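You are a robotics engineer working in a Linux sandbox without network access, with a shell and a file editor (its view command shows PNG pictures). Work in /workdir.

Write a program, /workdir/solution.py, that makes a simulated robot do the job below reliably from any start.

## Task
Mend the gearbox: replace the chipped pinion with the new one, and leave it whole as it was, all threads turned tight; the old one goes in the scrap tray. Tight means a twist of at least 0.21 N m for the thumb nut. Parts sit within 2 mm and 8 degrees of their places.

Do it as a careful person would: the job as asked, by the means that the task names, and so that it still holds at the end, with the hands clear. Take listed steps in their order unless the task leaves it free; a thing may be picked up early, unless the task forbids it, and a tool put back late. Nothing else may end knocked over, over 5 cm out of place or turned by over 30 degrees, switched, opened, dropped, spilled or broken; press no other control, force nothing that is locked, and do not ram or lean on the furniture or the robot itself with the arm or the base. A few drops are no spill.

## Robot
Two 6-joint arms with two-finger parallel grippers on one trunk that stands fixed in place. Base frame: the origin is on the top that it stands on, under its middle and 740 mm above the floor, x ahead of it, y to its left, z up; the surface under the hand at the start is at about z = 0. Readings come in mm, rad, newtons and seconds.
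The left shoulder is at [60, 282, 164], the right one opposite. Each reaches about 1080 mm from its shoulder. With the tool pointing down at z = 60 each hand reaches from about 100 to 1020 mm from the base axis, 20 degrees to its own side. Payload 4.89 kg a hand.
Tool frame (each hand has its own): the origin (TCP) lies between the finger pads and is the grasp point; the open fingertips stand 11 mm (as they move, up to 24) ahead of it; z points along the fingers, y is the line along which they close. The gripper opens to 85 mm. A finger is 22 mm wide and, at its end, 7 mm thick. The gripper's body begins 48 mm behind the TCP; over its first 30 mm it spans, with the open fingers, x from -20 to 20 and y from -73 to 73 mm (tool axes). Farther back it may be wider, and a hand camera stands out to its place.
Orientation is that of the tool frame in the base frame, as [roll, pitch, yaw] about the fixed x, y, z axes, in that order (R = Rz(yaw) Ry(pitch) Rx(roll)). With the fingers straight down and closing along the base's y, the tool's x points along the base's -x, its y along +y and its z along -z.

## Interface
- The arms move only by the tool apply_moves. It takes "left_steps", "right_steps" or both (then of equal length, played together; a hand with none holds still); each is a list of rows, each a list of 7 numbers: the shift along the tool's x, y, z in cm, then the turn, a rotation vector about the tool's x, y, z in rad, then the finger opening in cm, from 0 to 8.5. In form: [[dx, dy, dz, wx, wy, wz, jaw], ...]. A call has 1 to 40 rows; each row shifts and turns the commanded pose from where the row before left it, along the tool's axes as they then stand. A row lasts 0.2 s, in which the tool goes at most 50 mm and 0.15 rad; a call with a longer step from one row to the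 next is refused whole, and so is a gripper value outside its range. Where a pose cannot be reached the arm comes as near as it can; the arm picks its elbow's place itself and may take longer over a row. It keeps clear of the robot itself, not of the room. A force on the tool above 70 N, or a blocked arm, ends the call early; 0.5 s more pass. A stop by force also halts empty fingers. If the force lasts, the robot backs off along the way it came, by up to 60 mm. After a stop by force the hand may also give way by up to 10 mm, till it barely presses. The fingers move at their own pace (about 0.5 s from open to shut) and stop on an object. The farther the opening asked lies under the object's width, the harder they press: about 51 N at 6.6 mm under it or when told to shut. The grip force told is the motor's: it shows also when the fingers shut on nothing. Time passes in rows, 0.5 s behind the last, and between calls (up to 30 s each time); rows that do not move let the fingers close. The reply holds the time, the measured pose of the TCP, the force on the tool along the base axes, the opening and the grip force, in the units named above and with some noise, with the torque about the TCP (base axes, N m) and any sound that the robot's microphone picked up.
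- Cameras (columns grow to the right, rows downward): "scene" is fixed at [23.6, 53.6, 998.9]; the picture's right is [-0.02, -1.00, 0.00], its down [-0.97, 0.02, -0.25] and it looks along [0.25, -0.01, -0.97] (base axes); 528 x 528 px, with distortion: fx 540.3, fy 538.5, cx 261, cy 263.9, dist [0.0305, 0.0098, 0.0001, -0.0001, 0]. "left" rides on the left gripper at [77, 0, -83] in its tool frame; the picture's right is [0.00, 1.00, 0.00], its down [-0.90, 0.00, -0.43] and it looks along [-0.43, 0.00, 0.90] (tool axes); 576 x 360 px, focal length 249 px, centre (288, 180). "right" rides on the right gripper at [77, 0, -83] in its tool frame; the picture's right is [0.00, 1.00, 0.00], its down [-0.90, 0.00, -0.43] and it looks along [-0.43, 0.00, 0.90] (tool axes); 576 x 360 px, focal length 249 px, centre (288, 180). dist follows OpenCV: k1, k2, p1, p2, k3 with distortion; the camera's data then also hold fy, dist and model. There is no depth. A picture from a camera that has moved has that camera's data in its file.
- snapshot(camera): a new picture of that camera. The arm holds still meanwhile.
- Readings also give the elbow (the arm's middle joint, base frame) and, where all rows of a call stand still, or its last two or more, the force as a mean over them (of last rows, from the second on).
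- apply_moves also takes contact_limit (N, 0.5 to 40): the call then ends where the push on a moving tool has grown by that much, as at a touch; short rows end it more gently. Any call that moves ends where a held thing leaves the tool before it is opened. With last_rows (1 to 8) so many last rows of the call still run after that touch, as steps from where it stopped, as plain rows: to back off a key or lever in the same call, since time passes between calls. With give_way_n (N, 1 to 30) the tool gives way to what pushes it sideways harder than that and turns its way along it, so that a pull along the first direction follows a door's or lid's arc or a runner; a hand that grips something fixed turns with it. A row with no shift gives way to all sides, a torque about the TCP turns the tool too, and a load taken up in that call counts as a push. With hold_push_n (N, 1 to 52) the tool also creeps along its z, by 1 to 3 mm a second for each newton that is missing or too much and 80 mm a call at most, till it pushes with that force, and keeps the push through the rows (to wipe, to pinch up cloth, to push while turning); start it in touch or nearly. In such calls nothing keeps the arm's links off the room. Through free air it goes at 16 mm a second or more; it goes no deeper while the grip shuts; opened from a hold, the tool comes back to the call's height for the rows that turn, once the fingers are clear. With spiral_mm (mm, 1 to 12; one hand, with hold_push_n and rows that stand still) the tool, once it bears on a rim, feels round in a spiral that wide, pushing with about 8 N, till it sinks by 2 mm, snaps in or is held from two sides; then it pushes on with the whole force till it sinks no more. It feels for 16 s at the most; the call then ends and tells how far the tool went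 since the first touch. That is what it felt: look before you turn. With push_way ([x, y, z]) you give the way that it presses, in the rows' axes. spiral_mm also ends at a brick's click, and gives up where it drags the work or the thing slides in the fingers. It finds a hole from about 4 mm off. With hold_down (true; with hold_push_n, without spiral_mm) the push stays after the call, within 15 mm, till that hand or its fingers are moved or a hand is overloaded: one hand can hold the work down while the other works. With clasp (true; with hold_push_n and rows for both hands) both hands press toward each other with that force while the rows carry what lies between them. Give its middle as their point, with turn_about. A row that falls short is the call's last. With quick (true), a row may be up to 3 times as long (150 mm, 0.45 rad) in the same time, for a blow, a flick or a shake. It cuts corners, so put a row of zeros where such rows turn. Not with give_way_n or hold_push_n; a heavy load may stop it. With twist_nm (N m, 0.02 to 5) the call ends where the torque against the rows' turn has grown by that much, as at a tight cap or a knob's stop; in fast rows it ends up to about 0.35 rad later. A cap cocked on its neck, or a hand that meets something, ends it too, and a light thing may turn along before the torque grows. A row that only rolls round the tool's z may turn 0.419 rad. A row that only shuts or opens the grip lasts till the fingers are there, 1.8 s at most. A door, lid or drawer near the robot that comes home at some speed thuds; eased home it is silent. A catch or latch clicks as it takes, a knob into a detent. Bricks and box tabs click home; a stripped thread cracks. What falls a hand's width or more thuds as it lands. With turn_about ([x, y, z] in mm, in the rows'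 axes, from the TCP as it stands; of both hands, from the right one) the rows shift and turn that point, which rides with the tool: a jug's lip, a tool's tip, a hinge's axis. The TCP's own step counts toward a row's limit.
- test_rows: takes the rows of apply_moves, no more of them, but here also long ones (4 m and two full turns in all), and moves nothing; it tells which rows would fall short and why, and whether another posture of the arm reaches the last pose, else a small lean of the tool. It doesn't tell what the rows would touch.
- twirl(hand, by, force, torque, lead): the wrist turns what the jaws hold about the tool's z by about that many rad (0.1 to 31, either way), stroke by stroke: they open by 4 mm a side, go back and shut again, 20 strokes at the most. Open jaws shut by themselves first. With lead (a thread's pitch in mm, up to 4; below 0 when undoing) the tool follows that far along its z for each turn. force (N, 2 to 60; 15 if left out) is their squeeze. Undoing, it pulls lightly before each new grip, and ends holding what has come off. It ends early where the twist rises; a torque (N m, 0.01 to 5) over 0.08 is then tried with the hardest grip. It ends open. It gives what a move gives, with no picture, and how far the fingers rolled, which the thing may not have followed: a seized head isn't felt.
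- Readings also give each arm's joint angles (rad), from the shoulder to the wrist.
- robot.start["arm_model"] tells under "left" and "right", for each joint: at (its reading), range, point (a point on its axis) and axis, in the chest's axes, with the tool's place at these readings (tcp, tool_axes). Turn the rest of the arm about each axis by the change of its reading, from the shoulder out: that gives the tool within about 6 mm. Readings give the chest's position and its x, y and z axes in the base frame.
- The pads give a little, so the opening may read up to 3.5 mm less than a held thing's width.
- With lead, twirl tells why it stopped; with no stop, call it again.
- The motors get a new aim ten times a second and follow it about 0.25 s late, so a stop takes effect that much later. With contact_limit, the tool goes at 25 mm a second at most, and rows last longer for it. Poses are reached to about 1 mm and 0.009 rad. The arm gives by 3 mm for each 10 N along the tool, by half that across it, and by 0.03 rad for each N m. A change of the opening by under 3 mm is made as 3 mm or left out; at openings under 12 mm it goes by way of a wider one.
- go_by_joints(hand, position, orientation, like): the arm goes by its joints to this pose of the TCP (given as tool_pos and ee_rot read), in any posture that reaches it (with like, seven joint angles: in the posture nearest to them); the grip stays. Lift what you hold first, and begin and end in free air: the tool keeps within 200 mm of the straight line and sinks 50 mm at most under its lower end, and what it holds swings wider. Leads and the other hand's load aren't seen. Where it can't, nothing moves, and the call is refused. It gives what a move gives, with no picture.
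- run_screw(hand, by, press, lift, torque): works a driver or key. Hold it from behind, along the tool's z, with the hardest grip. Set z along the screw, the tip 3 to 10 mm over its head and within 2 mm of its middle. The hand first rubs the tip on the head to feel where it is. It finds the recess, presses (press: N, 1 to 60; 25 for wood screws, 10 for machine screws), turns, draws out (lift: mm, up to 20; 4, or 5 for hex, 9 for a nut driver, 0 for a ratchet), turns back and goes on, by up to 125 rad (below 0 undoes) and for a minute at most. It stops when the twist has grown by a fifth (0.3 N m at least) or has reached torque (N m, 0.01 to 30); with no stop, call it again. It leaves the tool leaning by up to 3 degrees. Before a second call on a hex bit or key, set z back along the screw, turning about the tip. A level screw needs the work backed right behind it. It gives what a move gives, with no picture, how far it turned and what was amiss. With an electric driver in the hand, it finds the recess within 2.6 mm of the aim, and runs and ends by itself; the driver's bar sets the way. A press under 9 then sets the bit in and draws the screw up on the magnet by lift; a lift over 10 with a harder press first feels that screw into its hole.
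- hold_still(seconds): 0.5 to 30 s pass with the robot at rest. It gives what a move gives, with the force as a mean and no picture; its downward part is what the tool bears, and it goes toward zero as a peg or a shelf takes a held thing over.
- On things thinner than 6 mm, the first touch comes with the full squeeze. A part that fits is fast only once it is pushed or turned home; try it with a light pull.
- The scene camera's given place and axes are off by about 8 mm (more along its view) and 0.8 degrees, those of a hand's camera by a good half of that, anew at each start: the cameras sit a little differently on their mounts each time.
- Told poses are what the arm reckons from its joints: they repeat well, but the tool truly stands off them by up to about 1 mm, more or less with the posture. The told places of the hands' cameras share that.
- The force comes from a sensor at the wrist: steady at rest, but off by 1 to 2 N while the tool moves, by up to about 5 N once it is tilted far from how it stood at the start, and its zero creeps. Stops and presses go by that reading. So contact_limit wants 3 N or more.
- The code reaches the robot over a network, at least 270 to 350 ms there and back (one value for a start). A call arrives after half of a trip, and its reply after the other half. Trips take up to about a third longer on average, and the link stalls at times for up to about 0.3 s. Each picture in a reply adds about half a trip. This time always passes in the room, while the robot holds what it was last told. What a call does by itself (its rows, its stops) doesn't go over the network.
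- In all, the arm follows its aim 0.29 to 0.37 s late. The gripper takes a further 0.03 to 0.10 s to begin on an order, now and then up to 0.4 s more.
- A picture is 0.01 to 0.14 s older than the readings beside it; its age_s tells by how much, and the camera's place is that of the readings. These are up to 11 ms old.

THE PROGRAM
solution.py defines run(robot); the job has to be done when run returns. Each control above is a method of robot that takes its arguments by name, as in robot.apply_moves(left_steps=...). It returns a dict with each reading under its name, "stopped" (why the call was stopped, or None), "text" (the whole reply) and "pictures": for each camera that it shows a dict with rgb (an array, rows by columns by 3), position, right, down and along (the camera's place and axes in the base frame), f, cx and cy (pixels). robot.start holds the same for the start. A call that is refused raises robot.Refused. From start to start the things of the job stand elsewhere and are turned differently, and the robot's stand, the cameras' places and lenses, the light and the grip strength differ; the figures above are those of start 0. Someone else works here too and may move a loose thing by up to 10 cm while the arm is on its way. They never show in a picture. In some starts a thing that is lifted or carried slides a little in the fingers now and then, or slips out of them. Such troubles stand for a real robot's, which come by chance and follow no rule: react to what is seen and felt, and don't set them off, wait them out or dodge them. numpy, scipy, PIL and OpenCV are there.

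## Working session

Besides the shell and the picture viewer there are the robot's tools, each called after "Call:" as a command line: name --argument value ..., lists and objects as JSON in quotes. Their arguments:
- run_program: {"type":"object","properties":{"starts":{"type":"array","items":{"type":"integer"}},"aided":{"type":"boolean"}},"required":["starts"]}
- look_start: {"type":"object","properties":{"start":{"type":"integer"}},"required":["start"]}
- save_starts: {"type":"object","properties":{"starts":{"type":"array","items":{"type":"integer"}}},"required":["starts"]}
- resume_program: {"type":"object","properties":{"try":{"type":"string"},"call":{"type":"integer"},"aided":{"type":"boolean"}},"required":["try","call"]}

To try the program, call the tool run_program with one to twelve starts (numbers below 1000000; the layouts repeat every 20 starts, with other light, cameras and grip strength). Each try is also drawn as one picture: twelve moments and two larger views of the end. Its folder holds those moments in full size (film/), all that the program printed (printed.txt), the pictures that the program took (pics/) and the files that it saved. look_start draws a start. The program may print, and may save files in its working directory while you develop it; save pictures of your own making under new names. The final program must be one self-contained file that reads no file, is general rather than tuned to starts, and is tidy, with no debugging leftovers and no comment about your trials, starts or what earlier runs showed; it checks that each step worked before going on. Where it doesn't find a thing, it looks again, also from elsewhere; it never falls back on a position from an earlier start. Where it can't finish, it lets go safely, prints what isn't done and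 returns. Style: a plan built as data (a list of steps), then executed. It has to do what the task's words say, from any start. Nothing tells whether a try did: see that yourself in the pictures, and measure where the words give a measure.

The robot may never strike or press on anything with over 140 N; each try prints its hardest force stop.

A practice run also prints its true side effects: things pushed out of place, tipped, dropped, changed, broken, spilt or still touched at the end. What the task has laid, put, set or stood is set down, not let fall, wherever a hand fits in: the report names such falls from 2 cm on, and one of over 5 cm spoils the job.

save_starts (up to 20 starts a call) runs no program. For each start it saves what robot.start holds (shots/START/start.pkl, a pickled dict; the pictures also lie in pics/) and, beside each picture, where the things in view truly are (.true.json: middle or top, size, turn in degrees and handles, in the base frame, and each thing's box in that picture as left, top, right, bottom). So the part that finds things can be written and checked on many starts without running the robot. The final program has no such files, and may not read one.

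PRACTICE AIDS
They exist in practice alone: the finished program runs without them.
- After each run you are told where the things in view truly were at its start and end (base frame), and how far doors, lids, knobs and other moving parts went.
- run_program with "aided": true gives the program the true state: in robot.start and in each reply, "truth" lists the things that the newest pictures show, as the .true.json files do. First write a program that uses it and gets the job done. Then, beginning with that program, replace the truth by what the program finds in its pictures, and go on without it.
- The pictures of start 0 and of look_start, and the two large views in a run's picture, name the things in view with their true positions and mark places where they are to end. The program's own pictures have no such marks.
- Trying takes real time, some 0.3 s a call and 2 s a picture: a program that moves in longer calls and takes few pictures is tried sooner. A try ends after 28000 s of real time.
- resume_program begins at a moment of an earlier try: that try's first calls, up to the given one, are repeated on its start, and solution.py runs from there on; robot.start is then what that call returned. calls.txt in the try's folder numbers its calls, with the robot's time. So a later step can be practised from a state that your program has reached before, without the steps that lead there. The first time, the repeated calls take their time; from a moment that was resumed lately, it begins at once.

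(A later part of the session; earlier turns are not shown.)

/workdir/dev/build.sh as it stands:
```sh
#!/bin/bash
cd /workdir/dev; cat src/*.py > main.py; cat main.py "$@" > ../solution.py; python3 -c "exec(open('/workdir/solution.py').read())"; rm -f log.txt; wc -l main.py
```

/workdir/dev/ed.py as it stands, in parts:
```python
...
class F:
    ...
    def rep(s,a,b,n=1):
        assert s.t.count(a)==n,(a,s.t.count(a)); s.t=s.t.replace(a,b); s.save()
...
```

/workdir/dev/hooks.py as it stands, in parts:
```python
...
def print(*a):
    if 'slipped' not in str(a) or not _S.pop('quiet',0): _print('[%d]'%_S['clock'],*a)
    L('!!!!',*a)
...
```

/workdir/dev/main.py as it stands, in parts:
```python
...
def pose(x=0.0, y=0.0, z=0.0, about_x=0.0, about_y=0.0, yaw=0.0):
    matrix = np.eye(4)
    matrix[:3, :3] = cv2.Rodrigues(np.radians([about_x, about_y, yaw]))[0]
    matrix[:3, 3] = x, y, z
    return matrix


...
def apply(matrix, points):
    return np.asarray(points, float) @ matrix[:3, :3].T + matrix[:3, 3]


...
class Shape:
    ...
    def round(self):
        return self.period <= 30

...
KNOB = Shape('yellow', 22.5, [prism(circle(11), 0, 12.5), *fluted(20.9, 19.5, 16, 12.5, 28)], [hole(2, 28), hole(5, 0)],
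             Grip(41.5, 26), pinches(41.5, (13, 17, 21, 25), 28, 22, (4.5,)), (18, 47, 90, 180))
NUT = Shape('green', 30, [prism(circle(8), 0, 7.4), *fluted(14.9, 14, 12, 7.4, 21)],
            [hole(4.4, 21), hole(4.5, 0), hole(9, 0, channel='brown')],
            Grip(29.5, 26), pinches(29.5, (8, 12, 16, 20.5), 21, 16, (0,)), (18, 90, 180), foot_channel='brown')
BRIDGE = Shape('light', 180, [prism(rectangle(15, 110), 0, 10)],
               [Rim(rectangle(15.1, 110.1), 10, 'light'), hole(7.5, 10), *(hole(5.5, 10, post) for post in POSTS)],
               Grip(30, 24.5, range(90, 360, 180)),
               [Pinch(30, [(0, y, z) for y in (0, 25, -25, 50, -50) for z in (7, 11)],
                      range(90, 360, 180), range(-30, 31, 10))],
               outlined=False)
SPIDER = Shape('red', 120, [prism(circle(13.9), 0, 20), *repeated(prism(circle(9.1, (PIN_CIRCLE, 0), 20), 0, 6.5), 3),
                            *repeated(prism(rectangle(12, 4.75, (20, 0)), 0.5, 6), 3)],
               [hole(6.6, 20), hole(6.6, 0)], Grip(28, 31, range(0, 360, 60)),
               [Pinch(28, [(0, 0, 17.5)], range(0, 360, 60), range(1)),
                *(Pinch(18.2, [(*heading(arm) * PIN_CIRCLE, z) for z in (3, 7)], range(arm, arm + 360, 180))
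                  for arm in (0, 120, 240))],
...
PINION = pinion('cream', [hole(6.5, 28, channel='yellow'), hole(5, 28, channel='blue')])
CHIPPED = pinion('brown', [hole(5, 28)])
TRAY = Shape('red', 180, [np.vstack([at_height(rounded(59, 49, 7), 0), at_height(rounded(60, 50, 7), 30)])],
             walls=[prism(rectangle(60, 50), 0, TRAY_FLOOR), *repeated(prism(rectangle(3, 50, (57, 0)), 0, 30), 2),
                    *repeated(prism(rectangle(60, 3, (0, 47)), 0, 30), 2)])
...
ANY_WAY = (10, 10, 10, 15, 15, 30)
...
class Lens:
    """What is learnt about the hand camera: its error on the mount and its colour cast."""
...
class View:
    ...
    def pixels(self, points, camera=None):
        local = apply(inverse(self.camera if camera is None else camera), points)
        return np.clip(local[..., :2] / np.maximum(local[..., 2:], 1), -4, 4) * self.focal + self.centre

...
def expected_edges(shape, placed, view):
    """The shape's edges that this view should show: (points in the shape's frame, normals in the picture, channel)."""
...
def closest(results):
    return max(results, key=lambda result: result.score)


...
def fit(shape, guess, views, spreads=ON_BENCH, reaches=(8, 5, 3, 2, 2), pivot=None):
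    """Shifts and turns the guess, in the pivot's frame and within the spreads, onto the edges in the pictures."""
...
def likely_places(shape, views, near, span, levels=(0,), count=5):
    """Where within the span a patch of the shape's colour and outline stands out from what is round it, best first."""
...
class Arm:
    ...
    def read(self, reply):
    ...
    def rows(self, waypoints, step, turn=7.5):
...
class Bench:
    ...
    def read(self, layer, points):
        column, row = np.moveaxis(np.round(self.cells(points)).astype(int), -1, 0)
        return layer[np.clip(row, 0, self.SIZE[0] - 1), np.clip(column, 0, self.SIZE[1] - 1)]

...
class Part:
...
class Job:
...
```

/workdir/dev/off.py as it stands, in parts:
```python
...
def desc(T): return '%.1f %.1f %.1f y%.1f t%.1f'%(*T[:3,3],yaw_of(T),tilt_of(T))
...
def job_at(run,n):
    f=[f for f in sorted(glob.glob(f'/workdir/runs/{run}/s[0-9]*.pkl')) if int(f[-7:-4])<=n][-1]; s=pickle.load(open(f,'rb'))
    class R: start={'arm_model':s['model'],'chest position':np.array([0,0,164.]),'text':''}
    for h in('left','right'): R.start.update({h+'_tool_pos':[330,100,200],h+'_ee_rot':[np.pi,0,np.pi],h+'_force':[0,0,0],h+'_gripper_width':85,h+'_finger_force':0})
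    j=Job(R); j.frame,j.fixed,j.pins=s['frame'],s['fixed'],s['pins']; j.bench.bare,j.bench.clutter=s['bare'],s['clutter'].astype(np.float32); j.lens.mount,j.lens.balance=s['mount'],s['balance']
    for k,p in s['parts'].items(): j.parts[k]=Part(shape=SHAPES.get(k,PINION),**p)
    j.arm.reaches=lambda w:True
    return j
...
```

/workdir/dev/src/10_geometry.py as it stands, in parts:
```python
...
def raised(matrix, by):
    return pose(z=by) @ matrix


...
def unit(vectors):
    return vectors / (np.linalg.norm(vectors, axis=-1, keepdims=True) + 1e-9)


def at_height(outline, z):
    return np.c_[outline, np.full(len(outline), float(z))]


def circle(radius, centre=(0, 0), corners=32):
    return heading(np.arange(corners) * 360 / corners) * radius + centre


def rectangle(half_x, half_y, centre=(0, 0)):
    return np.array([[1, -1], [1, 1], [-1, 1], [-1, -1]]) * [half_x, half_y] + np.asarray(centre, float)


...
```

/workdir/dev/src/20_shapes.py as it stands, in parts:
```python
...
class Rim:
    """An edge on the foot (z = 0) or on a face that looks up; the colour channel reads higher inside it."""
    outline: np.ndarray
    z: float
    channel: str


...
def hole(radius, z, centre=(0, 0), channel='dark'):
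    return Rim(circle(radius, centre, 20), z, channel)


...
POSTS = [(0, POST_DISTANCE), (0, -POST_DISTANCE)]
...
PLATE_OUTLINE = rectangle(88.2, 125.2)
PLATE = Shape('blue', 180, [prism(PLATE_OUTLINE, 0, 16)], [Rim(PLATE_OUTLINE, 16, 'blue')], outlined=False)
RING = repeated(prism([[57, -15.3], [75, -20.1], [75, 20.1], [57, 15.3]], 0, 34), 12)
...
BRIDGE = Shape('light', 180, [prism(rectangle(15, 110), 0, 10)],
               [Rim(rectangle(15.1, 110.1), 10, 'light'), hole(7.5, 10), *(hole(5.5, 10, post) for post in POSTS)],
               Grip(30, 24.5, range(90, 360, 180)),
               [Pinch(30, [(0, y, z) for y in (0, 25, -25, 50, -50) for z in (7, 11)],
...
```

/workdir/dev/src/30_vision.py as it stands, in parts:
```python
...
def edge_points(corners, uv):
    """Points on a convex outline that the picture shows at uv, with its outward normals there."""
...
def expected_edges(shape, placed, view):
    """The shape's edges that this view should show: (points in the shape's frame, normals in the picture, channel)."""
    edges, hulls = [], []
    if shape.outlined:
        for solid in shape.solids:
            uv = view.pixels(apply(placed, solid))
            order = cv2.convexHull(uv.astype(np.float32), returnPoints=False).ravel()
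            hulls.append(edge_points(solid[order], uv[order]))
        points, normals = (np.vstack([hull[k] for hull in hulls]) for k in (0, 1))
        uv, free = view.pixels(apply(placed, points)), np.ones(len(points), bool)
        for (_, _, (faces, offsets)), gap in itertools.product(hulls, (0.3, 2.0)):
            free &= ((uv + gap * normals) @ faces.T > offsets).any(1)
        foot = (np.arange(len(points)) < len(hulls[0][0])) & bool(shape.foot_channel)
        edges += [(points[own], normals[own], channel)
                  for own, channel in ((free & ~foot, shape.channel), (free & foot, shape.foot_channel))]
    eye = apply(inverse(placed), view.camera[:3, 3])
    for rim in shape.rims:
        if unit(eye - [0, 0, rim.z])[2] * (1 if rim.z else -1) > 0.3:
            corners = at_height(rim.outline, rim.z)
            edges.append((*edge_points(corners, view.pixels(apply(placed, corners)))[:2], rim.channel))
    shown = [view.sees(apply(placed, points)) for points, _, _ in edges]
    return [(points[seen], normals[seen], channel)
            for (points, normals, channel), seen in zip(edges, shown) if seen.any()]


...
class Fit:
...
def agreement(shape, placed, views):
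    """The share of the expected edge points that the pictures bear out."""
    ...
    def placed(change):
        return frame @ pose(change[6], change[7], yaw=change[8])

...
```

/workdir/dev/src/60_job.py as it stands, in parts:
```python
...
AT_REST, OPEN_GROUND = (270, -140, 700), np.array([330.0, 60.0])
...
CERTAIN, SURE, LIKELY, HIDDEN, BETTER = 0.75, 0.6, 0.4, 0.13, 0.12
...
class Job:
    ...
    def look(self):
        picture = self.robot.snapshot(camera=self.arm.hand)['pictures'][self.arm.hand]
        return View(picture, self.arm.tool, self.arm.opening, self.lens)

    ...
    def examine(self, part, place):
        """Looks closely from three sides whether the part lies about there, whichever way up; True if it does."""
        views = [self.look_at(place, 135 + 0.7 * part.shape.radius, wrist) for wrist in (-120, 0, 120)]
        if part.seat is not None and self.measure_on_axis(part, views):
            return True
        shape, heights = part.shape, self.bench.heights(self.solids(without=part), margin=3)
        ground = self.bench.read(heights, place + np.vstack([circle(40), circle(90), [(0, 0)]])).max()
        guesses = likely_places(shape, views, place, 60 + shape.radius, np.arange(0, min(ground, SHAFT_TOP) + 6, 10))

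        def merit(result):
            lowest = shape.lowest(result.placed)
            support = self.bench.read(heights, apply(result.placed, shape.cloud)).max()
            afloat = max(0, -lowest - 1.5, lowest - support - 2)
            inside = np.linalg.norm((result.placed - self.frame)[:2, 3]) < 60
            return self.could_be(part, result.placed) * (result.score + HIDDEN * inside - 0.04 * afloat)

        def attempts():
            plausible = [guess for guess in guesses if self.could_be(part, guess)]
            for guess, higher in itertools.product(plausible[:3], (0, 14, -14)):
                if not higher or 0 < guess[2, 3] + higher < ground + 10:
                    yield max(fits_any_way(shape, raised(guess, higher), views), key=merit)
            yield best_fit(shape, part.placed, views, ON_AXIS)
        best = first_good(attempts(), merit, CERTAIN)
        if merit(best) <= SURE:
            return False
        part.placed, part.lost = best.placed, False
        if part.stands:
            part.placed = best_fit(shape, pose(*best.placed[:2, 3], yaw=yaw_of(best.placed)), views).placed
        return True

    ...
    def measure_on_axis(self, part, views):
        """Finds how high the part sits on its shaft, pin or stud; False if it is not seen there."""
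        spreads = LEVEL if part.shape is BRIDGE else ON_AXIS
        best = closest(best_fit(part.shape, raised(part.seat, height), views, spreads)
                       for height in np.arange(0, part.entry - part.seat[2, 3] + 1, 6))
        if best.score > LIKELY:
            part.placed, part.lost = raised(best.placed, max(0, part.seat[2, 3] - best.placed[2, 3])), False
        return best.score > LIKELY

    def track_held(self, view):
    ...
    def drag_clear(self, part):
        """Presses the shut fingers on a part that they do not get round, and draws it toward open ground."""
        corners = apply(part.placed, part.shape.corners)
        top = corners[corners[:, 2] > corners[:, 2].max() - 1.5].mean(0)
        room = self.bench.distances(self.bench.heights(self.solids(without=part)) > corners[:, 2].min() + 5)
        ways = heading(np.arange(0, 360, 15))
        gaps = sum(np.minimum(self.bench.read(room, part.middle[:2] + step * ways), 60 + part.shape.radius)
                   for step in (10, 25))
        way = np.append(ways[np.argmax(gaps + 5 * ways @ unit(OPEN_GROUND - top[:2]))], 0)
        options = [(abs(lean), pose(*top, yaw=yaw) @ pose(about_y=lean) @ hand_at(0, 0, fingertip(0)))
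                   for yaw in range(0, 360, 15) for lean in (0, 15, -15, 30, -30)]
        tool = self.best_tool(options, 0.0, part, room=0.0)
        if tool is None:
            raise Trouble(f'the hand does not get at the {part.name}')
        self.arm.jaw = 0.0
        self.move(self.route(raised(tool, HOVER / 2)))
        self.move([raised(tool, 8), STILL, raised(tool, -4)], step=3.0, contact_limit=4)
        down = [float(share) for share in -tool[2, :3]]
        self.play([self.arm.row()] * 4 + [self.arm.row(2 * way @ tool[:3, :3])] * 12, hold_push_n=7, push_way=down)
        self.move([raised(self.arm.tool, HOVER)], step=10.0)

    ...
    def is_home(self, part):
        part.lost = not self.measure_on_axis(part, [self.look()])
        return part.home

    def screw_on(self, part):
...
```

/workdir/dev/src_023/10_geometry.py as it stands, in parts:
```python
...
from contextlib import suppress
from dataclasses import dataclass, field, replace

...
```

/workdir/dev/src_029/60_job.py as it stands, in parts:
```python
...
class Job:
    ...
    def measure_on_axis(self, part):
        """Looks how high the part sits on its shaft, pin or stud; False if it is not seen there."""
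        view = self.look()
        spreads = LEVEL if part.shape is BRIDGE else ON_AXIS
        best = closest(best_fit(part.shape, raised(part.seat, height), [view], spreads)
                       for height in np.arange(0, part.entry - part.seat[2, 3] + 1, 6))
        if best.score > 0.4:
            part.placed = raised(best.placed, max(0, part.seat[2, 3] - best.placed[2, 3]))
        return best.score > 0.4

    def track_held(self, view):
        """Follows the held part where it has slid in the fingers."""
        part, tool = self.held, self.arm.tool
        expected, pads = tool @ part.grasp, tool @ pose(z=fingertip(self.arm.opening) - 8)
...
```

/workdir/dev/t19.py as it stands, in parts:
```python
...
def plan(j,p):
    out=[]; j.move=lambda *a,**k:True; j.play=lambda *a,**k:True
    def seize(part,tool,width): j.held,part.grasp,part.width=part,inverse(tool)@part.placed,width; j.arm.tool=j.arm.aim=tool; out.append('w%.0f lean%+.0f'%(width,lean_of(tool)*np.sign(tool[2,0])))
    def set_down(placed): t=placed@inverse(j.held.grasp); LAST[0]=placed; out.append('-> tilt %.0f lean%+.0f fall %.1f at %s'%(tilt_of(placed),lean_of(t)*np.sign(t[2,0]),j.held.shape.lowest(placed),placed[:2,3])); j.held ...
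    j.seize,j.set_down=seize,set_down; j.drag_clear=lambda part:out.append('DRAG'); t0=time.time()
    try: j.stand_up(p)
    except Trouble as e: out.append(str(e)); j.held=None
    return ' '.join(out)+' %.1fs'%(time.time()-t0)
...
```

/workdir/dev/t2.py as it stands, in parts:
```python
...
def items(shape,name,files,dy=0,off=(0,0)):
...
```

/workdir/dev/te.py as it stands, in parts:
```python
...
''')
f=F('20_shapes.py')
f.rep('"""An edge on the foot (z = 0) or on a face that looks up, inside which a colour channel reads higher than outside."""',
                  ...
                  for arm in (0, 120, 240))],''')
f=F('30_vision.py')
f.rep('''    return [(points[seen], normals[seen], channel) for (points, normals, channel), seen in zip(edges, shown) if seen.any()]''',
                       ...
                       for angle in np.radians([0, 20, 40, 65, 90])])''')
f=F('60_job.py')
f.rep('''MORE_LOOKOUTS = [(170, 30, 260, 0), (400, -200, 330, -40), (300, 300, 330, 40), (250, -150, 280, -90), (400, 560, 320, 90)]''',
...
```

```bash
cd /workdir/dev; cat src/10_geometry.py src/40_arm.py src/50_bench.py
```

```text
"""Mends the gearbox with the left arm and its hand camera.

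The knob, the thumb nuts, the bridge and the spider come off and are stood on the free bench; the chipped pinion goes
into the scrap tray, the new one onto its pin, and the rest goes back in the reverse order. Each step of the plan is
checked before the next begins. A part that has been moved or dropped is sought, stood up again and fetched.
"""
import itertools
import re
from dataclasses import dataclass, field

import cv2
import numpy as np
from scipy.spatial.transform import Rotation


# ---------------------------------------------------------------------------------------------------------------------
# Geometry. Poses are 4 x 4 matrices; lengths are in mm and angles in degrees unless a name says otherwise.

DOWN = np.diag([-1.0, 1.0, -1.0, 1.0])


def pose(x=0.0, y=0.0, z=0.0, about_x=0.0, about_y=0.0, yaw=0.0):
    matrix = np.eye(4)
    matrix[:3, :3] = cv2.Rodrigues(np.radians([about_x, about_y, yaw]))[0]
    matrix[:3, 3] = x, y, z
    return matrix


def inverse(matrix):
    return np.linalg.inv(matrix)


def apply(matrix, points):
    return np.asarray(points, float) @ matrix[:3, :3].T + matrix[:3, 3]


def yaw_of(matrix):
    return np.degrees(np.arctan2(matrix[1, 0] - matrix[0, 1], matrix[0, 0] + matrix[1, 1]))


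def tilt_of(matrix):
    return np.degrees(np.arccos(np.clip(matrix[2, 2], -1, 1)))


def raised(matrix, by):
    return pose(z=by) @ matrix


def hand_at(x, y, z, yaw=0.0):
    return pose(x, y, z, yaw=yaw) @ DOWN


def wrap(angle, period=360.0):
    return (angle + period / 2) % period - period / 2


def heading(angle):
    return np.stack([np.cos(np.radians(angle)), np.sin(np.radians(angle))], -1)


def unit(vectors):
    return vectors / (np.linalg.norm(vectors, axis=-1, keepdims=True) + 1e-9)


def at_height(outline, z):
    return np.c_[outline, np.full(len(outline), float(z))]


def circle(radius, centre=(0, 0), corners=32):
    return heading(np.arange(corners) * 360 / corners) * radius + centre


def rectangle(half_x, half_y, centre=(0, 0)):
    return np.array([[1, -1], [1, 1], [-1, 1], [-1, -1]]) * [half_x, half_y] + np.asarray(centre, float)


def rounded(half_x, half_y, radius):
    return np.vstack([circle(radius, corner, 12) for corner in rectangle(half_x - radius, half_y - radius)])


def prism(outline, bottom, top):
    return np.vstack([at_height(outline, bottom), at_height(outline, top)])


def repeated(solid, count):
    return [apply(pose(yaw=360 * k / count), solid) for k in range(count)]


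def fluted(crest, valley, flutes, bottom, top):
    half = 180 / flutes
    wedge = np.array([[0, 0], heading(-half) * valley, [crest, 0], heading(half) * valley])
    return repeated(prism(wedge, bottom, top), flutes)


def along_outline(corners, lengths, spacing):
    """Evenly spread points on a closed outline, and for each the number of its side."""
    counts = np.maximum(1, np.round(lengths / spacing)).astype(int)
    side = np.repeat(np.arange(len(corners)), counts)
    share = (np.arange(len(side)) - (np.cumsum(counts) - counts)[side] + 0.5) / counts[side]
    return corners[side] + share[:, None] * (np.roll(corners, -1, 0) - corners)[side], side


def fingertip(opening):
    """How far the fingertips stand ahead of the TCP."""
    return np.sqrt(57 ** 2 - (opening / 2 - 6.3) ** 2) - 33


def hand_boxes(opening):
    """The fingers, their links, the body and the camera as (low corner, high corner) in the tool frame."""
    tip, inner = fingertip(opening), opening / 2
    finger = [((-11.5, inner, tip - 38), (11.5, inner + 8, tip)),
              ((-8, inner, tip - 38), (8, inner + 13, tip - 12)),
              ((-14, inner + 2, tip - 55), (14, inner + 24, tip - 36)),
              ((-20, inner + 4, -80), (20, inner + 32, tip - 50))]
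    mirrored = [((lo[0], -hi[1], lo[2]), (hi[0], -lo[1], hi[2])) for lo, hi in finger]
    body = [((-20, -64, -80), (20, 64, -48)), ((-50, -64, -260), (50, 64, -76)), ((20, -28, -128), (106, 28, -66))]
    return np.array(finger + mirrored + body, float)


def hand_cloud(*openings):
    """Points that fill the lower part of the hand, at each of these openings, in the tool frame."""
    grids = []
    for low, high in np.vstack([hand_boxes(opening) for opening in openings]):
        axes = [np.linspace(a, b, int((b - a) / step) + 2) for a, b, step in zip(low, high, (10, 10, 25))]
        grids.append(np.stack(np.meshgrid(*axes), -1).reshape(-1, 3))
    return np.unique(np.vstack(grids), axis=0)


# ---------------------------------------------------------------------------------------------------------------------
# Motion.

WRIST_RANGE, WRIST_CENTRE = 166.0, (0, 0, -242)
UPPER_ARM, FOREARM, WRIST_LINKS, SPAN = 425.0, 392.0, (127.0, 100.0), (160.0, 805.0)
LINK_RADIUS, FOREARM_END_RADIUS = 60.0, 100.0
UNDERSIDE = np.vstack([at_height(circle(np.sin(angle), corners=1 + int(14 * np.sin(angle))), -np.cos(angle))
                       for angle in np.radians([0, 20, 40, 65, 90])])
GIVE = np.array([0.15, 0.15, 0.3])
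STILL = None


class Trouble(Exception):
    """A step did not work out; it may be tried again."""


class Arm:
    def __init__(self, robot, hand):
        self.robot, self.hand = robot, hand
        self.heard = ''
        self.read(robot.start)
        self.jaw = min(self.opening, 85.0)
        model = robot.start['arm_model'][hand]
        joints = np.array(model['point']) + robot.start['chest position']
        self.shoulder, self.base = joints[0], joints[0, :2]
        x, y = joints[-1, :2] - self.base
        self.offset = np.hypot(x, y) * np.sin(model['at'][0] * model['axis'][0][2] - np.arctan2(y, x))

    def read(self, reply):
        def reading(name):
            return reply[f'{self.hand}_{name}']
        self.tool = pose(*reading('tool_pos'))
        self.tool[:3, :3] = Rotation.from_euler('xyz', reading('ee_rot')).as_matrix()
        self.force = np.array(reply.get(f'{self.hand}_mean force', reading('force')), float)
        self.opening = reading('gripper_width')
        self.stopped, self.text = reply.get('stopped') or '', reply['text']
        self.heard += ' '.join(re.findall(r'heard: (.*)', self.text))
        self.aim = pose(*(-self.force * GIVE if np.linalg.norm(self.force) > 3 else np.zeros(3))) @ self.tool

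    def swing(self, tool):
        """How far the whole arm is swung about its base with the tool there."""
        x, y = apply(tool, WRIST_CENTRE)[:2] - self.base
        return np.degrees(np.arctan2(y, x) + np.arcsin(np.clip(self.offset / np.hypot(x, y), -1, 1)))

    def wrist(self, tool):
        """The last joint's angle with the tool there."""
        return wrap(yaw_of(tool @ DOWN) - self.swing(tool))

    def wrist_joints(self, tool):
        """Where the wrist's three joints are with the tool there, from the forearm on, and the elbow's axis."""
        third, across = apply(tool, WRIST_CENTRE), np.append(heading(self.swing(tool) + 90), 0)
        second = third + WRIST_LINKS[1] * unit(np.cross(across, tool[:3, 2]))
        return second + WRIST_LINKS[0] * across, second, third, across

    def suits(self, tool):
        """Whether the wrist and the elbow are within their ranges with the tool there."""
        span = np.linalg.norm(self.wrist_joints(tool)[0] - self.shoulder)
        return abs(self.wrist(tool)) < WRIST_RANGE and SPAN[0] < span < SPAN[1]

    def links(self, tool):
        """Points on the underside of the wrist and the forearm with the tool there."""
        first, second, third, across = self.wrist_joints(tool)
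        span = first - self.shoulder
        along = min(UPPER_ARM, (UPPER_ARM ** 2 - FOREARM ** 2 + span @ span) / (2 * np.linalg.norm(span)))
        elbow = self.shoulder + along * unit(span) + np.sqrt(UPPER_ARM ** 2 - along ** 2) * unit(np.cross(span, across))
        axis = np.vstack([np.linspace(third, second, 4), np.linspace(second, first, 5), np.linspace(first, elbow, 10)])
        return np.vstack([*(axis[:, None] + LINK_RADIUS * UNDERSIDE), first + FOREARM_END_RADIUS * UNDERSIDE])

    def between(self, start, goal, step, turn=7.5):
        """Poses on the straight way to the goal; the wrist keeps within its range."""
        def numbers(tool):
            yaw = self.wrist(tool) + self.swing(tool)
            lean = Rotation.from_matrix((pose(yaw=-yaw) @ tool @ DOWN)[:3, :3]).as_rotvec(degrees=True)
            return np.array([*tool[:3, 3], *lean[:2], yaw])
        first, change = numbers(start), numbers(goal) - numbers(start)
        count = int(np.ceil(max(np.linalg.norm(change[:3]) / step, np.linalg.norm(change[3:]) / turn, 1e-3)))
        stops = [first + change * k / count for k in range(1, count + 1)]
        return [pose(x, y, z, yaw=yaw) @ pose(about_x=a, about_y=b) @ DOWN for x, y, z, a, b, yaw in stops]

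    def round_base(self, line):
        """The poses, those between the ends moved out from the arm's base where they come near it."""
        offsets = np.array([tool[:2, 3] for tool in line]) - self.base
        radii = np.linalg.norm(offsets, axis=1)
        stretches = np.maximum(0, min(radii[0], radii[-1], 300) / radii - 1)
        return [pose(*offset * stretch) @ tool for tool, offset, stretch in zip(line, offsets, stretches)]

    def row(self, shift=(0, 0, 0), turn=(0, 0, 0)):
        return [*(float(v) / 10 for v in shift), *(float(v) for v in np.radians(turn)), float(self.jaw) / 10]

    def rows(self, waypoints, step, turn=7.5):
        rows, here = [], self.aim
        for goal in waypoints:
            for there in [here] if goal is STILL else self.between(here, goal, step, turn):
                change = inverse(here) @ there
                rows.append(self.row(change[:3, 3], Rotation.from_matrix(change[:3, :3]).as_rotvec(degrees=True)))
                here = there
        return rows

    def call(self, control, **arguments):
        self.read(getattr(self.robot, control)(**arguments))

    def play(self, rows, **options):
        """Runs the rows; True if they ran to their end."""
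        for first in range(0, len(rows), 40):
            self.call('apply_moves', **{f'{self.hand}_steps': rows[first:first + 40]}, **options)
            if self.stopped or 'out of reach' in self.text:
                return False
        return True

    def move(self, waypoints, step=40.0, **options):
        return self.play(self.rows(waypoints, step), **options)

    def reaches(self, waypoints):
        stops = [point for point in waypoints[::-3][::-1] if point is not STILL]
        rows = self.rows(stops, step=120.0, turn=45.0)[:40]
        return 'fall short' not in self.robot.test_rows(**{f'{self.hand}_steps': rows})['text']


# ---------------------------------------------------------------------------------------------------------------------
# A map of the bench: where it is bare, and how high things stand on it.

class Bench:
    CELL, CORNER, SIZE = 2.5, np.array([-100.0, -600.0]), (560, 380)
    TALLEST, STEEPEST = 280.0, 2.0

    def __init__(self):
        self.bare = np.zeros(self.SIZE, bool)
        self.clutter = np.zeros(self.SIZE, np.float32)

    def cells(self, points):
        return (points[..., :2] - self.CORNER) / self.CELL

    def read(self, layer, points):
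        column, row = np.moveaxis(np.round(self.cells(points)).astype(int), -1, 0)
        return layer[np.clip(row, 0, self.SIZE[0] - 1), np.clip(column, 0, self.SIZE[1] - 1)]

    def learn(self, views, known):
        """What is neither bare nor known counts as clutter that rises away from the robot, as the leaflet does."""
        rows, columns = np.indices(self.SIZE)
        ground = np.dstack([np.dstack([columns, rows]) * self.CELL + self.CORNER, np.zeros(self.SIZE)])
        bare, strange = np.zeros(self.SIZE, np.uint8), np.zeros(self.SIZE, np.uint8)
        for view in views:
            uv, seen = view.pixels(ground), view.sees(ground)
            explained = cv2.dilate(draw_solids(np.zeros(view.rgb.shape[:2], np.uint8), known, view.pixels, 1), disc(6))
            plain = sample(bare_bench(view), uv) > 0
            bare |= seen & plain
            strange |= seen & ~plain & (sample(explained, uv) == 0)
        own = draw_solids(np.zeros(self.SIZE, np.uint8), known, self.cells, 1)
        self.bare = cv2.morphologyEx(bare | own, cv2.MORPH_CLOSE, disc(2)) > 0
        strange = cv2.morphologyEx(strange * ~self.bare, cv2.MORPH_OPEN, disc(3)) > 0
        depth = np.zeros(self.SIZE[0])
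        for column in range(self.SIZE[1]):
            inside = strange[:, column] | (depth > 0) & ~self.bare[:, column]
            beside = np.maximum(np.roll(depth, 1), np.roll(depth, -1)) - 0.4 * self.CELL
            depth = (np.maximum(depth, beside) + self.CELL) * inside
            self.clutter[:, column] = np.minimum(self.STEEPEST * depth, self.TALLEST)

    def use_up(self, solids):
        self.bare &= draw_solids(np.zeros(self.SIZE, np.uint8), solids, self.cells, 1) == 0

    def heights(self, solids, margin=0.0):
        layer = np.zeros(self.SIZE, np.float32)
        for solid in sorted(solids, key=lambda solid: solid[:, 2].max()):
            draw_solids(layer, [solid], self.cells, float(solid[:, 2].max()))
        return cv2.dilate(np.maximum(layer, self.clutter), disc(int(margin / self.CELL)))

    def overlap(self, heights, points):
        """How far the points would have to rise to be above everything."""
        return np.max(self.read(heights, points) - points[:, 2])

    def distances(self, taken):
        return cv2.distanceTransform((~taken).astype(np.uint8), cv2.DIST_L2, 5) * self.CELL
```

```bash
cd /workdir/dev; cat > t43.py <<'E'
exec(open('/workdir/dev/off.py').read())
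def load(run,n):
    d=pickle.load(open(f'/workdir/runs/{run}/v{n:03d}.pkl','rb')); return d,View(dict(d['pic'],rgb=cv2.imdecode(d['jpg'],1)),d['tool'],d['w'],Lens(d['mount'],d['balance']))
def draw(v,S,T,col=(255,0,255)):
    im=cv2.resize(np.clip(v.rgb,0,255).astype(np.uint8),None,fx=1,fy=1)
    if T is not None:
        for p,n,c in expected_edges(S,T,v):
            for u in v.pixels(apply(T,p)): im[int(round(u[1])),int(round(u[0]))]=col
    return im
if __name__=='__main__':
    run='039_start12'; rows=[]
    for ns in ((198,201,204),(222,225,228)):
        V=[load(run,n)[1] for n in ns]
        T=pose(408,421,15,yaw=37)@pose(about_y=90)@pose(z=-5)
        best=closest(fit(BRIDGE,pose(408,421,15,yaw=y)@pose(about_y=r)@pose(z=-5),V,ANY_WAY) for y in (37,-53) for r in (90,-90))
        print(desc(best.placed),best.score)
        for g in likely_places(BRIDGE,V,V[0].tool[:2,3],60+BRIDGE.radius,[0,10,20]): print('  guess',desc(g))
        rows.append(np.hstack([draw(v,BRIDGE,best.placed) for v in V]))
    cv2.imwrite('m.png',np.vstack(rows)[...,::-1])
E
python3 t43.py
```

```text
410.7 429.2 23.0 y38.8 t75.7 0.3053435114503817
  guess 414.1 434.0 10.0 y36.0 t0.0
  guess 461.6 309.0 20.0 y86.5 t0.0
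  guess 469.1 221.5 0.0 y162.1 t0.0
  guess 494.1 299.0 0.0 y158.5 t0.0
  guess 481.6 344.0 0.0 y36.0 t0.0
404.0 418.0 15.0 y37.0 t90.0 0.0
  guess 409.2 436.8 20.0 y36.0 t0.0
  guess 471.7 351.8 20.0 y36.0 t0.0
  guess 461.7 291.8 20.0 y75.7 t0.0
  guess 584.2 286.8 0.0 y75.7 t0.0
  guess 414.2 364.3 20.0 y136.9 t0.0
```

View /workdir/dev/m.png

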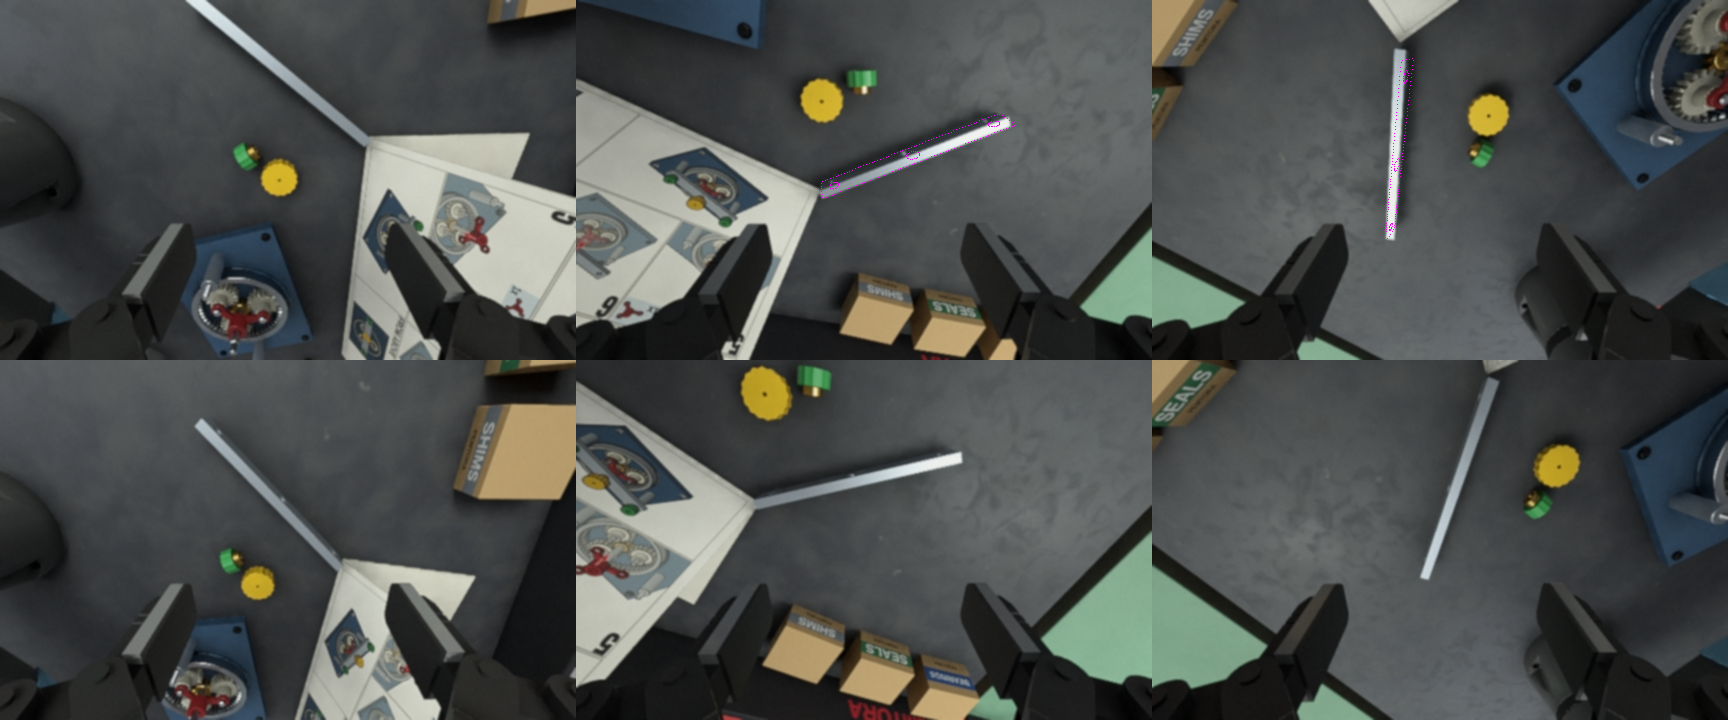

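```bash
cd /workdir/dev; sed -n 390,472p ../runs/039_start8/log.txt | cut -c1-200 | grep -v "look look_from"
```

```text
    = track_held right nut None (251.1 -24.9 100.8 y-65.5 t0.1) mid [251.1 -24.9 111.3] grasp (-0.4 0.0 -26.0 y-164.8 t0.3) score 0.66 TRUE [251.0, -24.0, 111.0] y144.0 t0
  #317 t798 move<_p<feel_in n1  (251.0 -24.8 125.5 y99.3 t0.4) F [ 0.3 -0.7  0.8] T0.01 w28.7 g43 
  #318 t800 _slip<_p<feel_in n3  (251.0 -24.7 125.5 y99.3 t0.1) F [ 0.  -1.1  1.4] T0.00 w39.6 g0 heard: thud
  #319 t802 move<_slip<_p n2  (251.0 -24.8 155.9 y99.3 t0.2) F [ 0.8 -0.5  0.3] T-0.01 w39.6 g0 
  #320 t804 _slip<_p<feel_in n1  (251.0 -24.8 155.7 y99.3 t0.1) F [ 0.7 -0.4  0.3] T-0.01 w0.0 g35 
DROPPED right nut (251.1 -25.0 99.5 y-65.5 t0.1)
!!!! Could not screw the right nut on: the right nut has slipped out of the fingers.
  #321 t805 let_go<carry_out<carry_out n1  (251.0 -24.8 155.7 y99.3 t0.1) F [ 0.7 -0.5  0.3] T0.00 w9.9 g0 
  #322 t806 move<let_go<carry_out n1  (251.0 -24.8 155.7 y99.3 t0.1) F [ 0.7 -0.5  0.3] T-0.01 w9.9 g0 
  #324 t815 move<look_from<look_at n37  (250.5 -24.9 145.2 y-170.8 t0.2) F [ 0.3 -0.4  0. ] T0.00 w85.1 g0 
  #327 t821 move<look_from<look_at n18  (250.9 -25.1 146.2 y-50.8 t0.1) F [ 0.1 -1.5  0.5] T0.00 w85.1 g0 
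  #330 t826 move<look_from<look_at n18  (250.5 -25.0 144.9 y69.6 t0.4) F [ 0.4 -0.3 -0.9] T-0.01 w85.1 g0 
    = measure_on_axis right nut False (251.0 -24.8 0.0 y0.0 t0.0) mid [251.  -24.8  10.5]  score 0.03 TRUE [250.0, 165.0, 87.0] y129.0 t0
    = examine right nut False (251.0 -24.8 0.0 y0.0 t0.0) mid [251.  -24.8  10.5]  score 0.05 TRUE [250.0, 165.0, 87.0] y129.0 t0
  #333 t836 move<look_from<look_at n30  (250.8 -24.1 260.1 y-140.8 t0.7) F [ 0.  -1.3  0.5] T0.00 w85.1 g0 
  #336 t840 move<look_from<look_at n10  (225.9 203.7 145.8 y-143.0 t0.1) F [ 0.7 -0.6  1.1] T0.00 w85.1 g0 
  #339 t845 move<look_from<look_at n17  (226.2 204.2 145.6 y-23.4 t0.4) F [ 0.3 -1.3 -0.4] T-0.02 w85.1 g0 
  #342 t851 move<look_from<look_at n18  (226.4 203.2 145.5 y97.1 t0.1) F [ 0.8 -0.9  0.3] T0.00 w85.1 g0 
    = measure_on_axis right nut False (251.0 -24.8 0.0 y0.0 t0.0) mid [251.  -24.8  10.5]  score 0.27 TRUE [250.0, 165.0, 87.0] y129.0 t0
    = examine right nut False (251.0 -24.8 0.0 y0.0 t0.0) mid [251.  -24.8  10.5]  score 0.27 TRUE [250.0, 165.0, 87.0] y129.0 t0
  #345 t856 move<look_from<look_at n10  (251.4 -24.5 259.5 y39.3 t0.3) F [ 0.1 -1.   0.3] T0.00 w85.1 g0 
  #348 t863 move<look_from<look_at n25  (266.2 230.3 145.3 y-134.0 t0.2) F [ 0.6 -0.9  0.1] T0.01 w85.1 g0 
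  #351 t869 move<look_from<look_at n18  (266.0 230.2 145.9 y-13.9 t0.2) F [-0.4 -1.1  0. ] T-0.01 w85.1 g0 
  #354 t874 move<look_from<look_at n17  (265.9 230.2 145.2 y106.2 t0.3) F [ 1.  -1.1 -0.5] T-0.01 w85.1 g0 
    = measure_on_axis right nut False (251.0 -24.8 0.0 y0.0 t0.0) mid [251.  -24.8  10.5]  score 0.0 TRUE [250.0, 165.0, 87.0] y129.0 t0
    = examine right nut False (251.0 -24.8 0.0 y0.0 t0.0) mid [251.  -24.8  10.5]  score 0.2 TRUE [250.0, 165.0, 87.0] y129.0 t0
  #357 t884 move<look_from<look_at n33  (250.8 69.3 259.8 y-132.0 t0.1) F [ 0.  -1.1  0.7] T0.00 w85.1 g0 
  #360 t892 move<look_from<look_at n26  (250.1 69.7 260.4 y48.1 t0.3) F [-0.2 -1.2  0.8] T0.00 w85.1 g0 
  #362 t896 move<look_from<<genexpr> n16  (398.9 470.6 320.8 y0.3 t0.3) F [-1.  -1.2 -0.2] T-0.01 w85.1 g0 
  #364 t901 move<look_from<<genexpr> n14  (259.4 129.7 361.8 y-0.2 t0.2) F [ 0.1 -0.8 -0.2] T0.00 w85.1 g0 
  #367 t907 move<look_from<look_at n21  (267.6 172.3 145.0 y-145.4 t0.1) F [ 0.3 -1.6  0.9] T0.01 w85.1 g0 
  #370 t913 move<look_from<look_at n17  (267.6 172.3 145.5 y-25.7 t0.4) F [ 0.4 -1.5 -0.2] T-0.02 w85.1 g0 
  #373 t918 move<look_from<look_at n18  (267.4 172.6 145.4 y94.3 t0.1) F [ 0.9 -1.8  0.5] T-0.01 w85.1 g0 
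    = measure_on_axis right nut False (251.0 -24.8 0.0 y0.0 t0.0) mid [251.  -24.8  10.5]  score 0.17 TRUE [250.0, 165.0, 87.0] y129.0 t0
    = examine right nut False (251.0 -24.8 0.0 y0.0 t0.0) mid [251.  -24.8  10.5]  score 0.17 TRUE [250.0, 165.0, 87.0] y129.0 t0
  #375 t926 move<look_from<<genexpr> n22  (232.0 -100.3 279.6 y0.2 t0.4) F [ 0.2 -0.7  0.1] T0.00 w85.1 g0 
  #377 t928 move<look_from<<genexpr> n6  (169.2 29.4 259.5 y0.3 t0.4) F [ 0.5 -1.5  0.4] T-0.01 w85.1 g0 
  #380 t935 move<look_from<look_at n20  (304.6 209.4 146.1 y-136.5 t0.2) F [ 0.4 -1.6  0.7] T-0.01 w85.1 g0 
  #383 t940 move<look_from<look_at n18  (304.7 209.4 145.1 y-15.9 t0.2) F [-0.3 -1.6  0.4] T0.00 w85.1 g0 
  #386 t946 move<look_from<look_at n17  (304.8 209.6 145.5 y103.6 t0.1) F [ 0.3 -0.5  0.4] T-0.01 w85.1 g0 
    = measure_on_axis right nut False (251.0 -24.8 0.0 y0.0 t0.0) mid [251.  -24.8  10.5]  score 0.0 TRUE [250.0, 165.0, 87.0] y129.0 t0
    = examine right nut False (251.0 -24.8 0.0 y0.0 t0.0) mid [251.  -24.8  10.5]  score 0.03 TRUE [250.0, 165.0, 87.0] y129.0 t0
  #388 t955 move<look_from<<genexpr> n32  (401.0 -201.1 327.6 y-39.9 t0.4) F [ 0.2 -1.2  0.7] T0.00 w85.1 g0 
  #390 t960 move<look_from<<genexpr> n19  (298.7 299.8 329.9 y40.0 t0.3) F [ 0.4 -1.3  0.7] T-0.01 w85.1 g0 
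  #392 t969 move<look_from<<genexpr> n32  (251.6 -149.8 279.4 y-90.0 t0.2) F [ 0.  -0.9  1.2] T0.00 w85.1 g0 
  #394 t976 move<look_from<<genexpr> n26  (397.4 560.9 323.2 y90.2 t0.1) F [ 0.3 -0.6  0.4] T-0.01 w85.1 g0 
  #397 t985 move<look_from<look_at n38  (250.7 70.0 144.6 y-161.6 t0.6) F [0.4 0.  1.3] T0.00 w85.1 g0 
  #400 t991 move<look_from<look_at n17  (250.2 70.0 145.0 y-41.8 t0.5) F [ 0.4 -1.   0. ] T-0.02 w85.1 g0 
  #403 t996 move<look_from<look_at n17  (250.1 69.5 146.3 y78.1 t0.1) F [-0.2 -1.1 -0.2] T-0.01 w85.1 g0 
    = measure_on_axis right nut False (251.0 -24.8 0.0 y0.0 t0.0) mid [251.  -24.8  10.5]  score 0.05 TRUE [250.0, 165.0, 87.0] y129.0 t0
    = examine right nut False (251.0 -24.8 0.0 y0.0 t0.0) mid [251.  -24.8  10.5]  score 0.08 TRUE [250.0, 165.0, 87.0] y129.0 t0
!!!! Could not screw the right nut on: the right nut is not to be seen.
  #405 t999 let_go<carry_out<carry_out n1  (250.0 69.6 146.2 y78.1 t0.2) F [-0.3 -1.2 -0.1] T-0.02 w85.1 g0 
```

```bash
cd /workdir/dev; cp -r src src_039; python3 - <<'E'
from ed import *
f=F('10_geometry.py')
f.rep('from dataclasses import dataclass, field','from dataclasses import dataclass, field, replace')
f=F('20_shapes.py')
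f.rep('''    """An edge on the foot (z = 0) or on a face that looks up; the colour channel reads higher inside it."""
    outline: np.ndarray
    z: float
    channel: str
''','''    """An edge on a face. It shows if the face is turned so far toward the eye; the channel reads higher inside it."""
    corners: np.ndarray
    channel: str
    normal: tuple = (0, 0, 1)
    facing: float = 0.3
''')
f.rep('''    return Rim(circle(radius, centre, 20), z, channel)
''','''    return Rim(at_height(circle(radius, centre, 20), z), channel, (0, 0, 1 if z else -1))
''')
f.rep("[Rim(PLATE_OUTLINE, 16, 'blue')]","[Rim(at_height(PLATE_OUTLINE, 16), 'blue')]")
f.rep('''               [Rim(rectangle(15.1, 110.1), 10, 'light'), hole(7.5, 10), *(hole(5.5, 10, post) for post in POSTS)],
''','''               [Rim(at_height(rectangle(15.1, 110.1), 10), 'light'),
                Rim(at_height(rectangle(5, 110, (5, 0)), -15)[:, ::-1], 'light', (-1, 0, 0), facing=0.8),
                hole(7.5, 10), *(hole(5.5, 10, post) for post in POSTS)],
''')
f=F('30_vision.py')
f.rep('''        if unit(eye - [0, 0, rim.z])[2] * (1 if rim.z else -1) > 0.3:
            corners = at_height(rim.outline, rim.z)
            edges.append((*edge_points(corners, view.pixels(apply(placed, corners)))[:2], rim.channel))
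''','''        if unit(eye - rim.corners.mean(0)) @ rim.normal > rim.facing:
            edges.append((*edge_points(rim.corners, view.pixels(apply(placed, rim.corners)))[:2], rim.channel))
''')
f=F('60_job.py')
f.rep('''        if part.seat is not None and self.measure_on_axis(part, views):
            return True
''','''        near_seat = part.seat is not None and np.linalg.norm(place - part.seat[:2, 3]) < 110
        if near_seat and self.measure_on_axis(part, views):
            return True
''')
f.rep('''        """Finds how high the part sits on its shaft, pin or stud; False if it is not seen there."""
''','''        """Finds how high the part sits on its shaft, pin or stud; it is lost if it is not seen there."""
''')
f.rep('''        if best.score > LIKELY:
            part.placed, part.lost = raised(best.placed, max(0, part.seat[2, 3] - best.placed[2, 3])), False
        return best.score > LIKELY
''','''        placed = raised(best.placed, max(0, part.seat[2, 3] - best.placed[2, 3]))
        part.lost = not replace(part, placed=placed, lost=best.score <= LIKELY).on_axis
        if not part.lost:
            part.placed = placed
        return not part.lost
''')
f.rep('''        part.lost = not self.measure_on_axis(part, [self.look()])
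        return part.home
''','''        return self.measure_on_axis(part, [self.look()]) and part.home
''')
f.rep('''        way = np.append(ways[np.argmax(gaps + 5 * ways @ unit(OPEN_GROUND - top[:2]))], 0)
''','''        lengths = np.ptp(corners[:, :2] @ ways.T, axis=0)
        way = np.append(ways[np.argmax(gaps + 5 * ways @ unit(OPEN_GROUND - top[:2]) - lengths / 4)], 0)
''')
f.rep('''        """Presses the shut fingers on a part that they do not get round, and draws it toward open ground."""
''','''        """Presses the shut fingers on a part that they cannot take, and draws it sideways on toward open ground."""
''')
E
./build.sh; grep -n "examine(" src/60_job.py
cat > t44.py <<'E'
exec(open('/workdir/dev/t43.py').read().split("if __name__")[0])
run='039_start12'; rows=[]
for ns,place in (((198,201,204),(393,365)),((222,225,228),(417.5,433))):
    j=job_at(run,ns[0]); V=[load(run,n)[1] for n in ns]; it=iter(V); j.look_at=lambda *a:next(it)
    p=j.parts['bridge']; p.placed=pose(*place); p.lost=True; t0=time.time()
    ok=j.examine(p,np.array(place,float)); print(ok,desc(p.placed),p.middle,agreement(BRIDGE,p.placed,V),time.time()-t0)
    rows.append(np.hstack([draw(v,BRIDGE,p.placed) for v in V]))
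    print(plan(j,p))
cv2.imwrite('m.png',np.vstack(rows)[...,::-1])
E
python3 t44.py
```

```text
1548 main.py
148:    def examine(self, part, place):
198:                if self.examine(part, place):
True 408.2 419.8 13.2 y37.1 t74.7 [412.1 422.7  14.5] 0.8679245283018868 2.529252529144287
DRAG 0.0s
True 405.4 418.1 15.6 y36.7 t87.2 [409.4 421.1  15.9] 0.9817351598173516 1.362600326538086
DRAG 0.0s
```

```bash
cd /workdir/dev; sed -n 188,200p ../runs/039_start12/calls.txt | cut -c1-200
cat > mk7.py <<'E'
"""mk7.py run state_n step_words lost_name x y : harness that goes on from a saved state"""
import sys,pickle,base64,zlib
run,n,words,name,x,y=sys.argv[1:7]
blob=base64.b85encode(zlib.compress(open(f'/workdir/runs/{run}/s{int(n):03d}.pkl','rb').read(),9)).decode()
open('x7.py','w').write(f'''
import base64,zlib
_state=_pk.loads(zlib.decompress(base64.b85decode({blob!r})))
_SH={{'knob':KNOB,'left nut':NUT,'right nut':NUT,'bridge':BRIDGE,'spider':SPIDER,'chipped pinion':CHIPPED,'tray':TRAY}}
_init=Job.__init__
def _i(j,robot):
    s=_state; robot.start['arm_model']=s['model']; _init(j,robot)
    j.frame,j.fixed,j.pins=s['frame'],s['fixed'],s['pins']; j.bench.bare,j.bench.clutter=s['bare'],s['clutter'].astype(np.float32); j.lens.mount,j.lens.balance=s['mount'],s['balance']
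    for k,p in s['parts'].items(): j.parts[k]=Part(shape=_SH.get(k,PINION),**p)
    p=j.parts[{name!r}]; p.placed,p.lost=pose({x},{y}),True
Job.__init__=_i
PLAN=PLAN[[s.words for s in PLAN].index({words!r}):]
''')
E
python3 mk7.py 039_start12 186 'put the bridge back' bridge 393 365; ls -la x7.py; ./build.sh hooks.py x7.py
```

```text
188 468.1 s apply_moves
189 468.5 s snapshot
190 471.4 s apply_moves
191 473.4 s apply_moves
192 473.8 s snapshot
193 476.6 s apply_moves
194 477.9 s apply_moves
195 479.7 s apply_moves
196 480.0 s test_rows
197 482.6 s apply_moves
198 482.9 s snapshot
199 483.4 s test_rows
200 487.8 s apply_moves
-rw-r--r-- 1 agent agent 23116 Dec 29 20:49 x7.py
1548 main.py
```

Call:
resume_program --try "039_start12" --call 195 --aided true

```text
start 12: the program ran to its end; ended at 999 s after 206 calls; force stops 0; side effects: none; picture: runs/040_start12/film.png
truly, at the start (base frame, mm): ring gear middle [250.0, 120.0, 25.0], turned -90.0 degrees; sun gear middle [250.0, 120.0, 49.0], turned -90.0 degrees; pinion middle [222.0, -65.0, 14.0], turned -67.0 degrees; pinion middle [288.0, 120.0, 30.0], turned 10.0 degrees; pinion middle [231.0, 152.0, 30.0], turned 130.0 degrees; pin spider middle [259.0, 120.0, 54.0], turned -90.0 degrees; bearing bridge middle [250.0, 120.0, 71.0], turned -90.0 degrees; thumb nut middle [250.0, 215.0, 87.0], turned -90.0 degrees; thumb nut middle [250.0, 25.0, 87.0], turned -90.0 degrees; drive knob middle [250.0, 120.0, 94.0], turned -90.0 degrees; chipped pinion middle [231.0, 88.0, 30.0], turned -110.0 degrees; scrap tray top [297.0, -228.0, 4.0], turned -104.0 degrees; gearbox leaflet middle [522.0, 104.0, 133.0], turned -104.0 degrees; circlip carton middle [660.0, -210.0, 30.0],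 turned -86.0 degrees; shim carton middle [660.0, 450.0, 22.0], turned -96.0 degrees; seal carton middle [660.0, 565.0, 26.0], turned -91.0 degrees
truly, at the end (base frame, mm): ring gear middle [250.0, 120.0, 25.0], turned -90.0 degrees; sun gear middle [250.0, 120.0, 49.0], turned -89.0 degrees; pinion middle [231.0, 87.0, 30.0], turned -11.0 degrees; pinion middle [288.0, 120.0, 30.0], turned 10.0 degrees; pinion middle [231.0, 152.0, 30.0], turned 130.0 degrees; pin spider middle [260.0, 120.0, 54.0], turned -90.0 degrees; bearing bridge middle [250.0, 120.0, 71.0], turned -90.0 degrees; thumb nut middle [250.0, 215.0, 87.0], turned -159.0 degrees; thumb nut middle [250.0, 25.0, 87.0], turned 116.0 degrees; drive knob middle [250.0, 120.0, 94.0], turned -90.0 degrees; chipped pinion middle [297.0, -227.0, 18.0], turned 135.0 degrees; scrap tray top [297.0, -228.0, 4.0], turned -104.0 degrees; gearbox leaflet middle [523.0, 102.0, 133.0], turned -104.0 degrees; scrap tray middle [297.0, -228.0, 15.0], turned -104.0 degrees
[999] The gearbox is mended.
```

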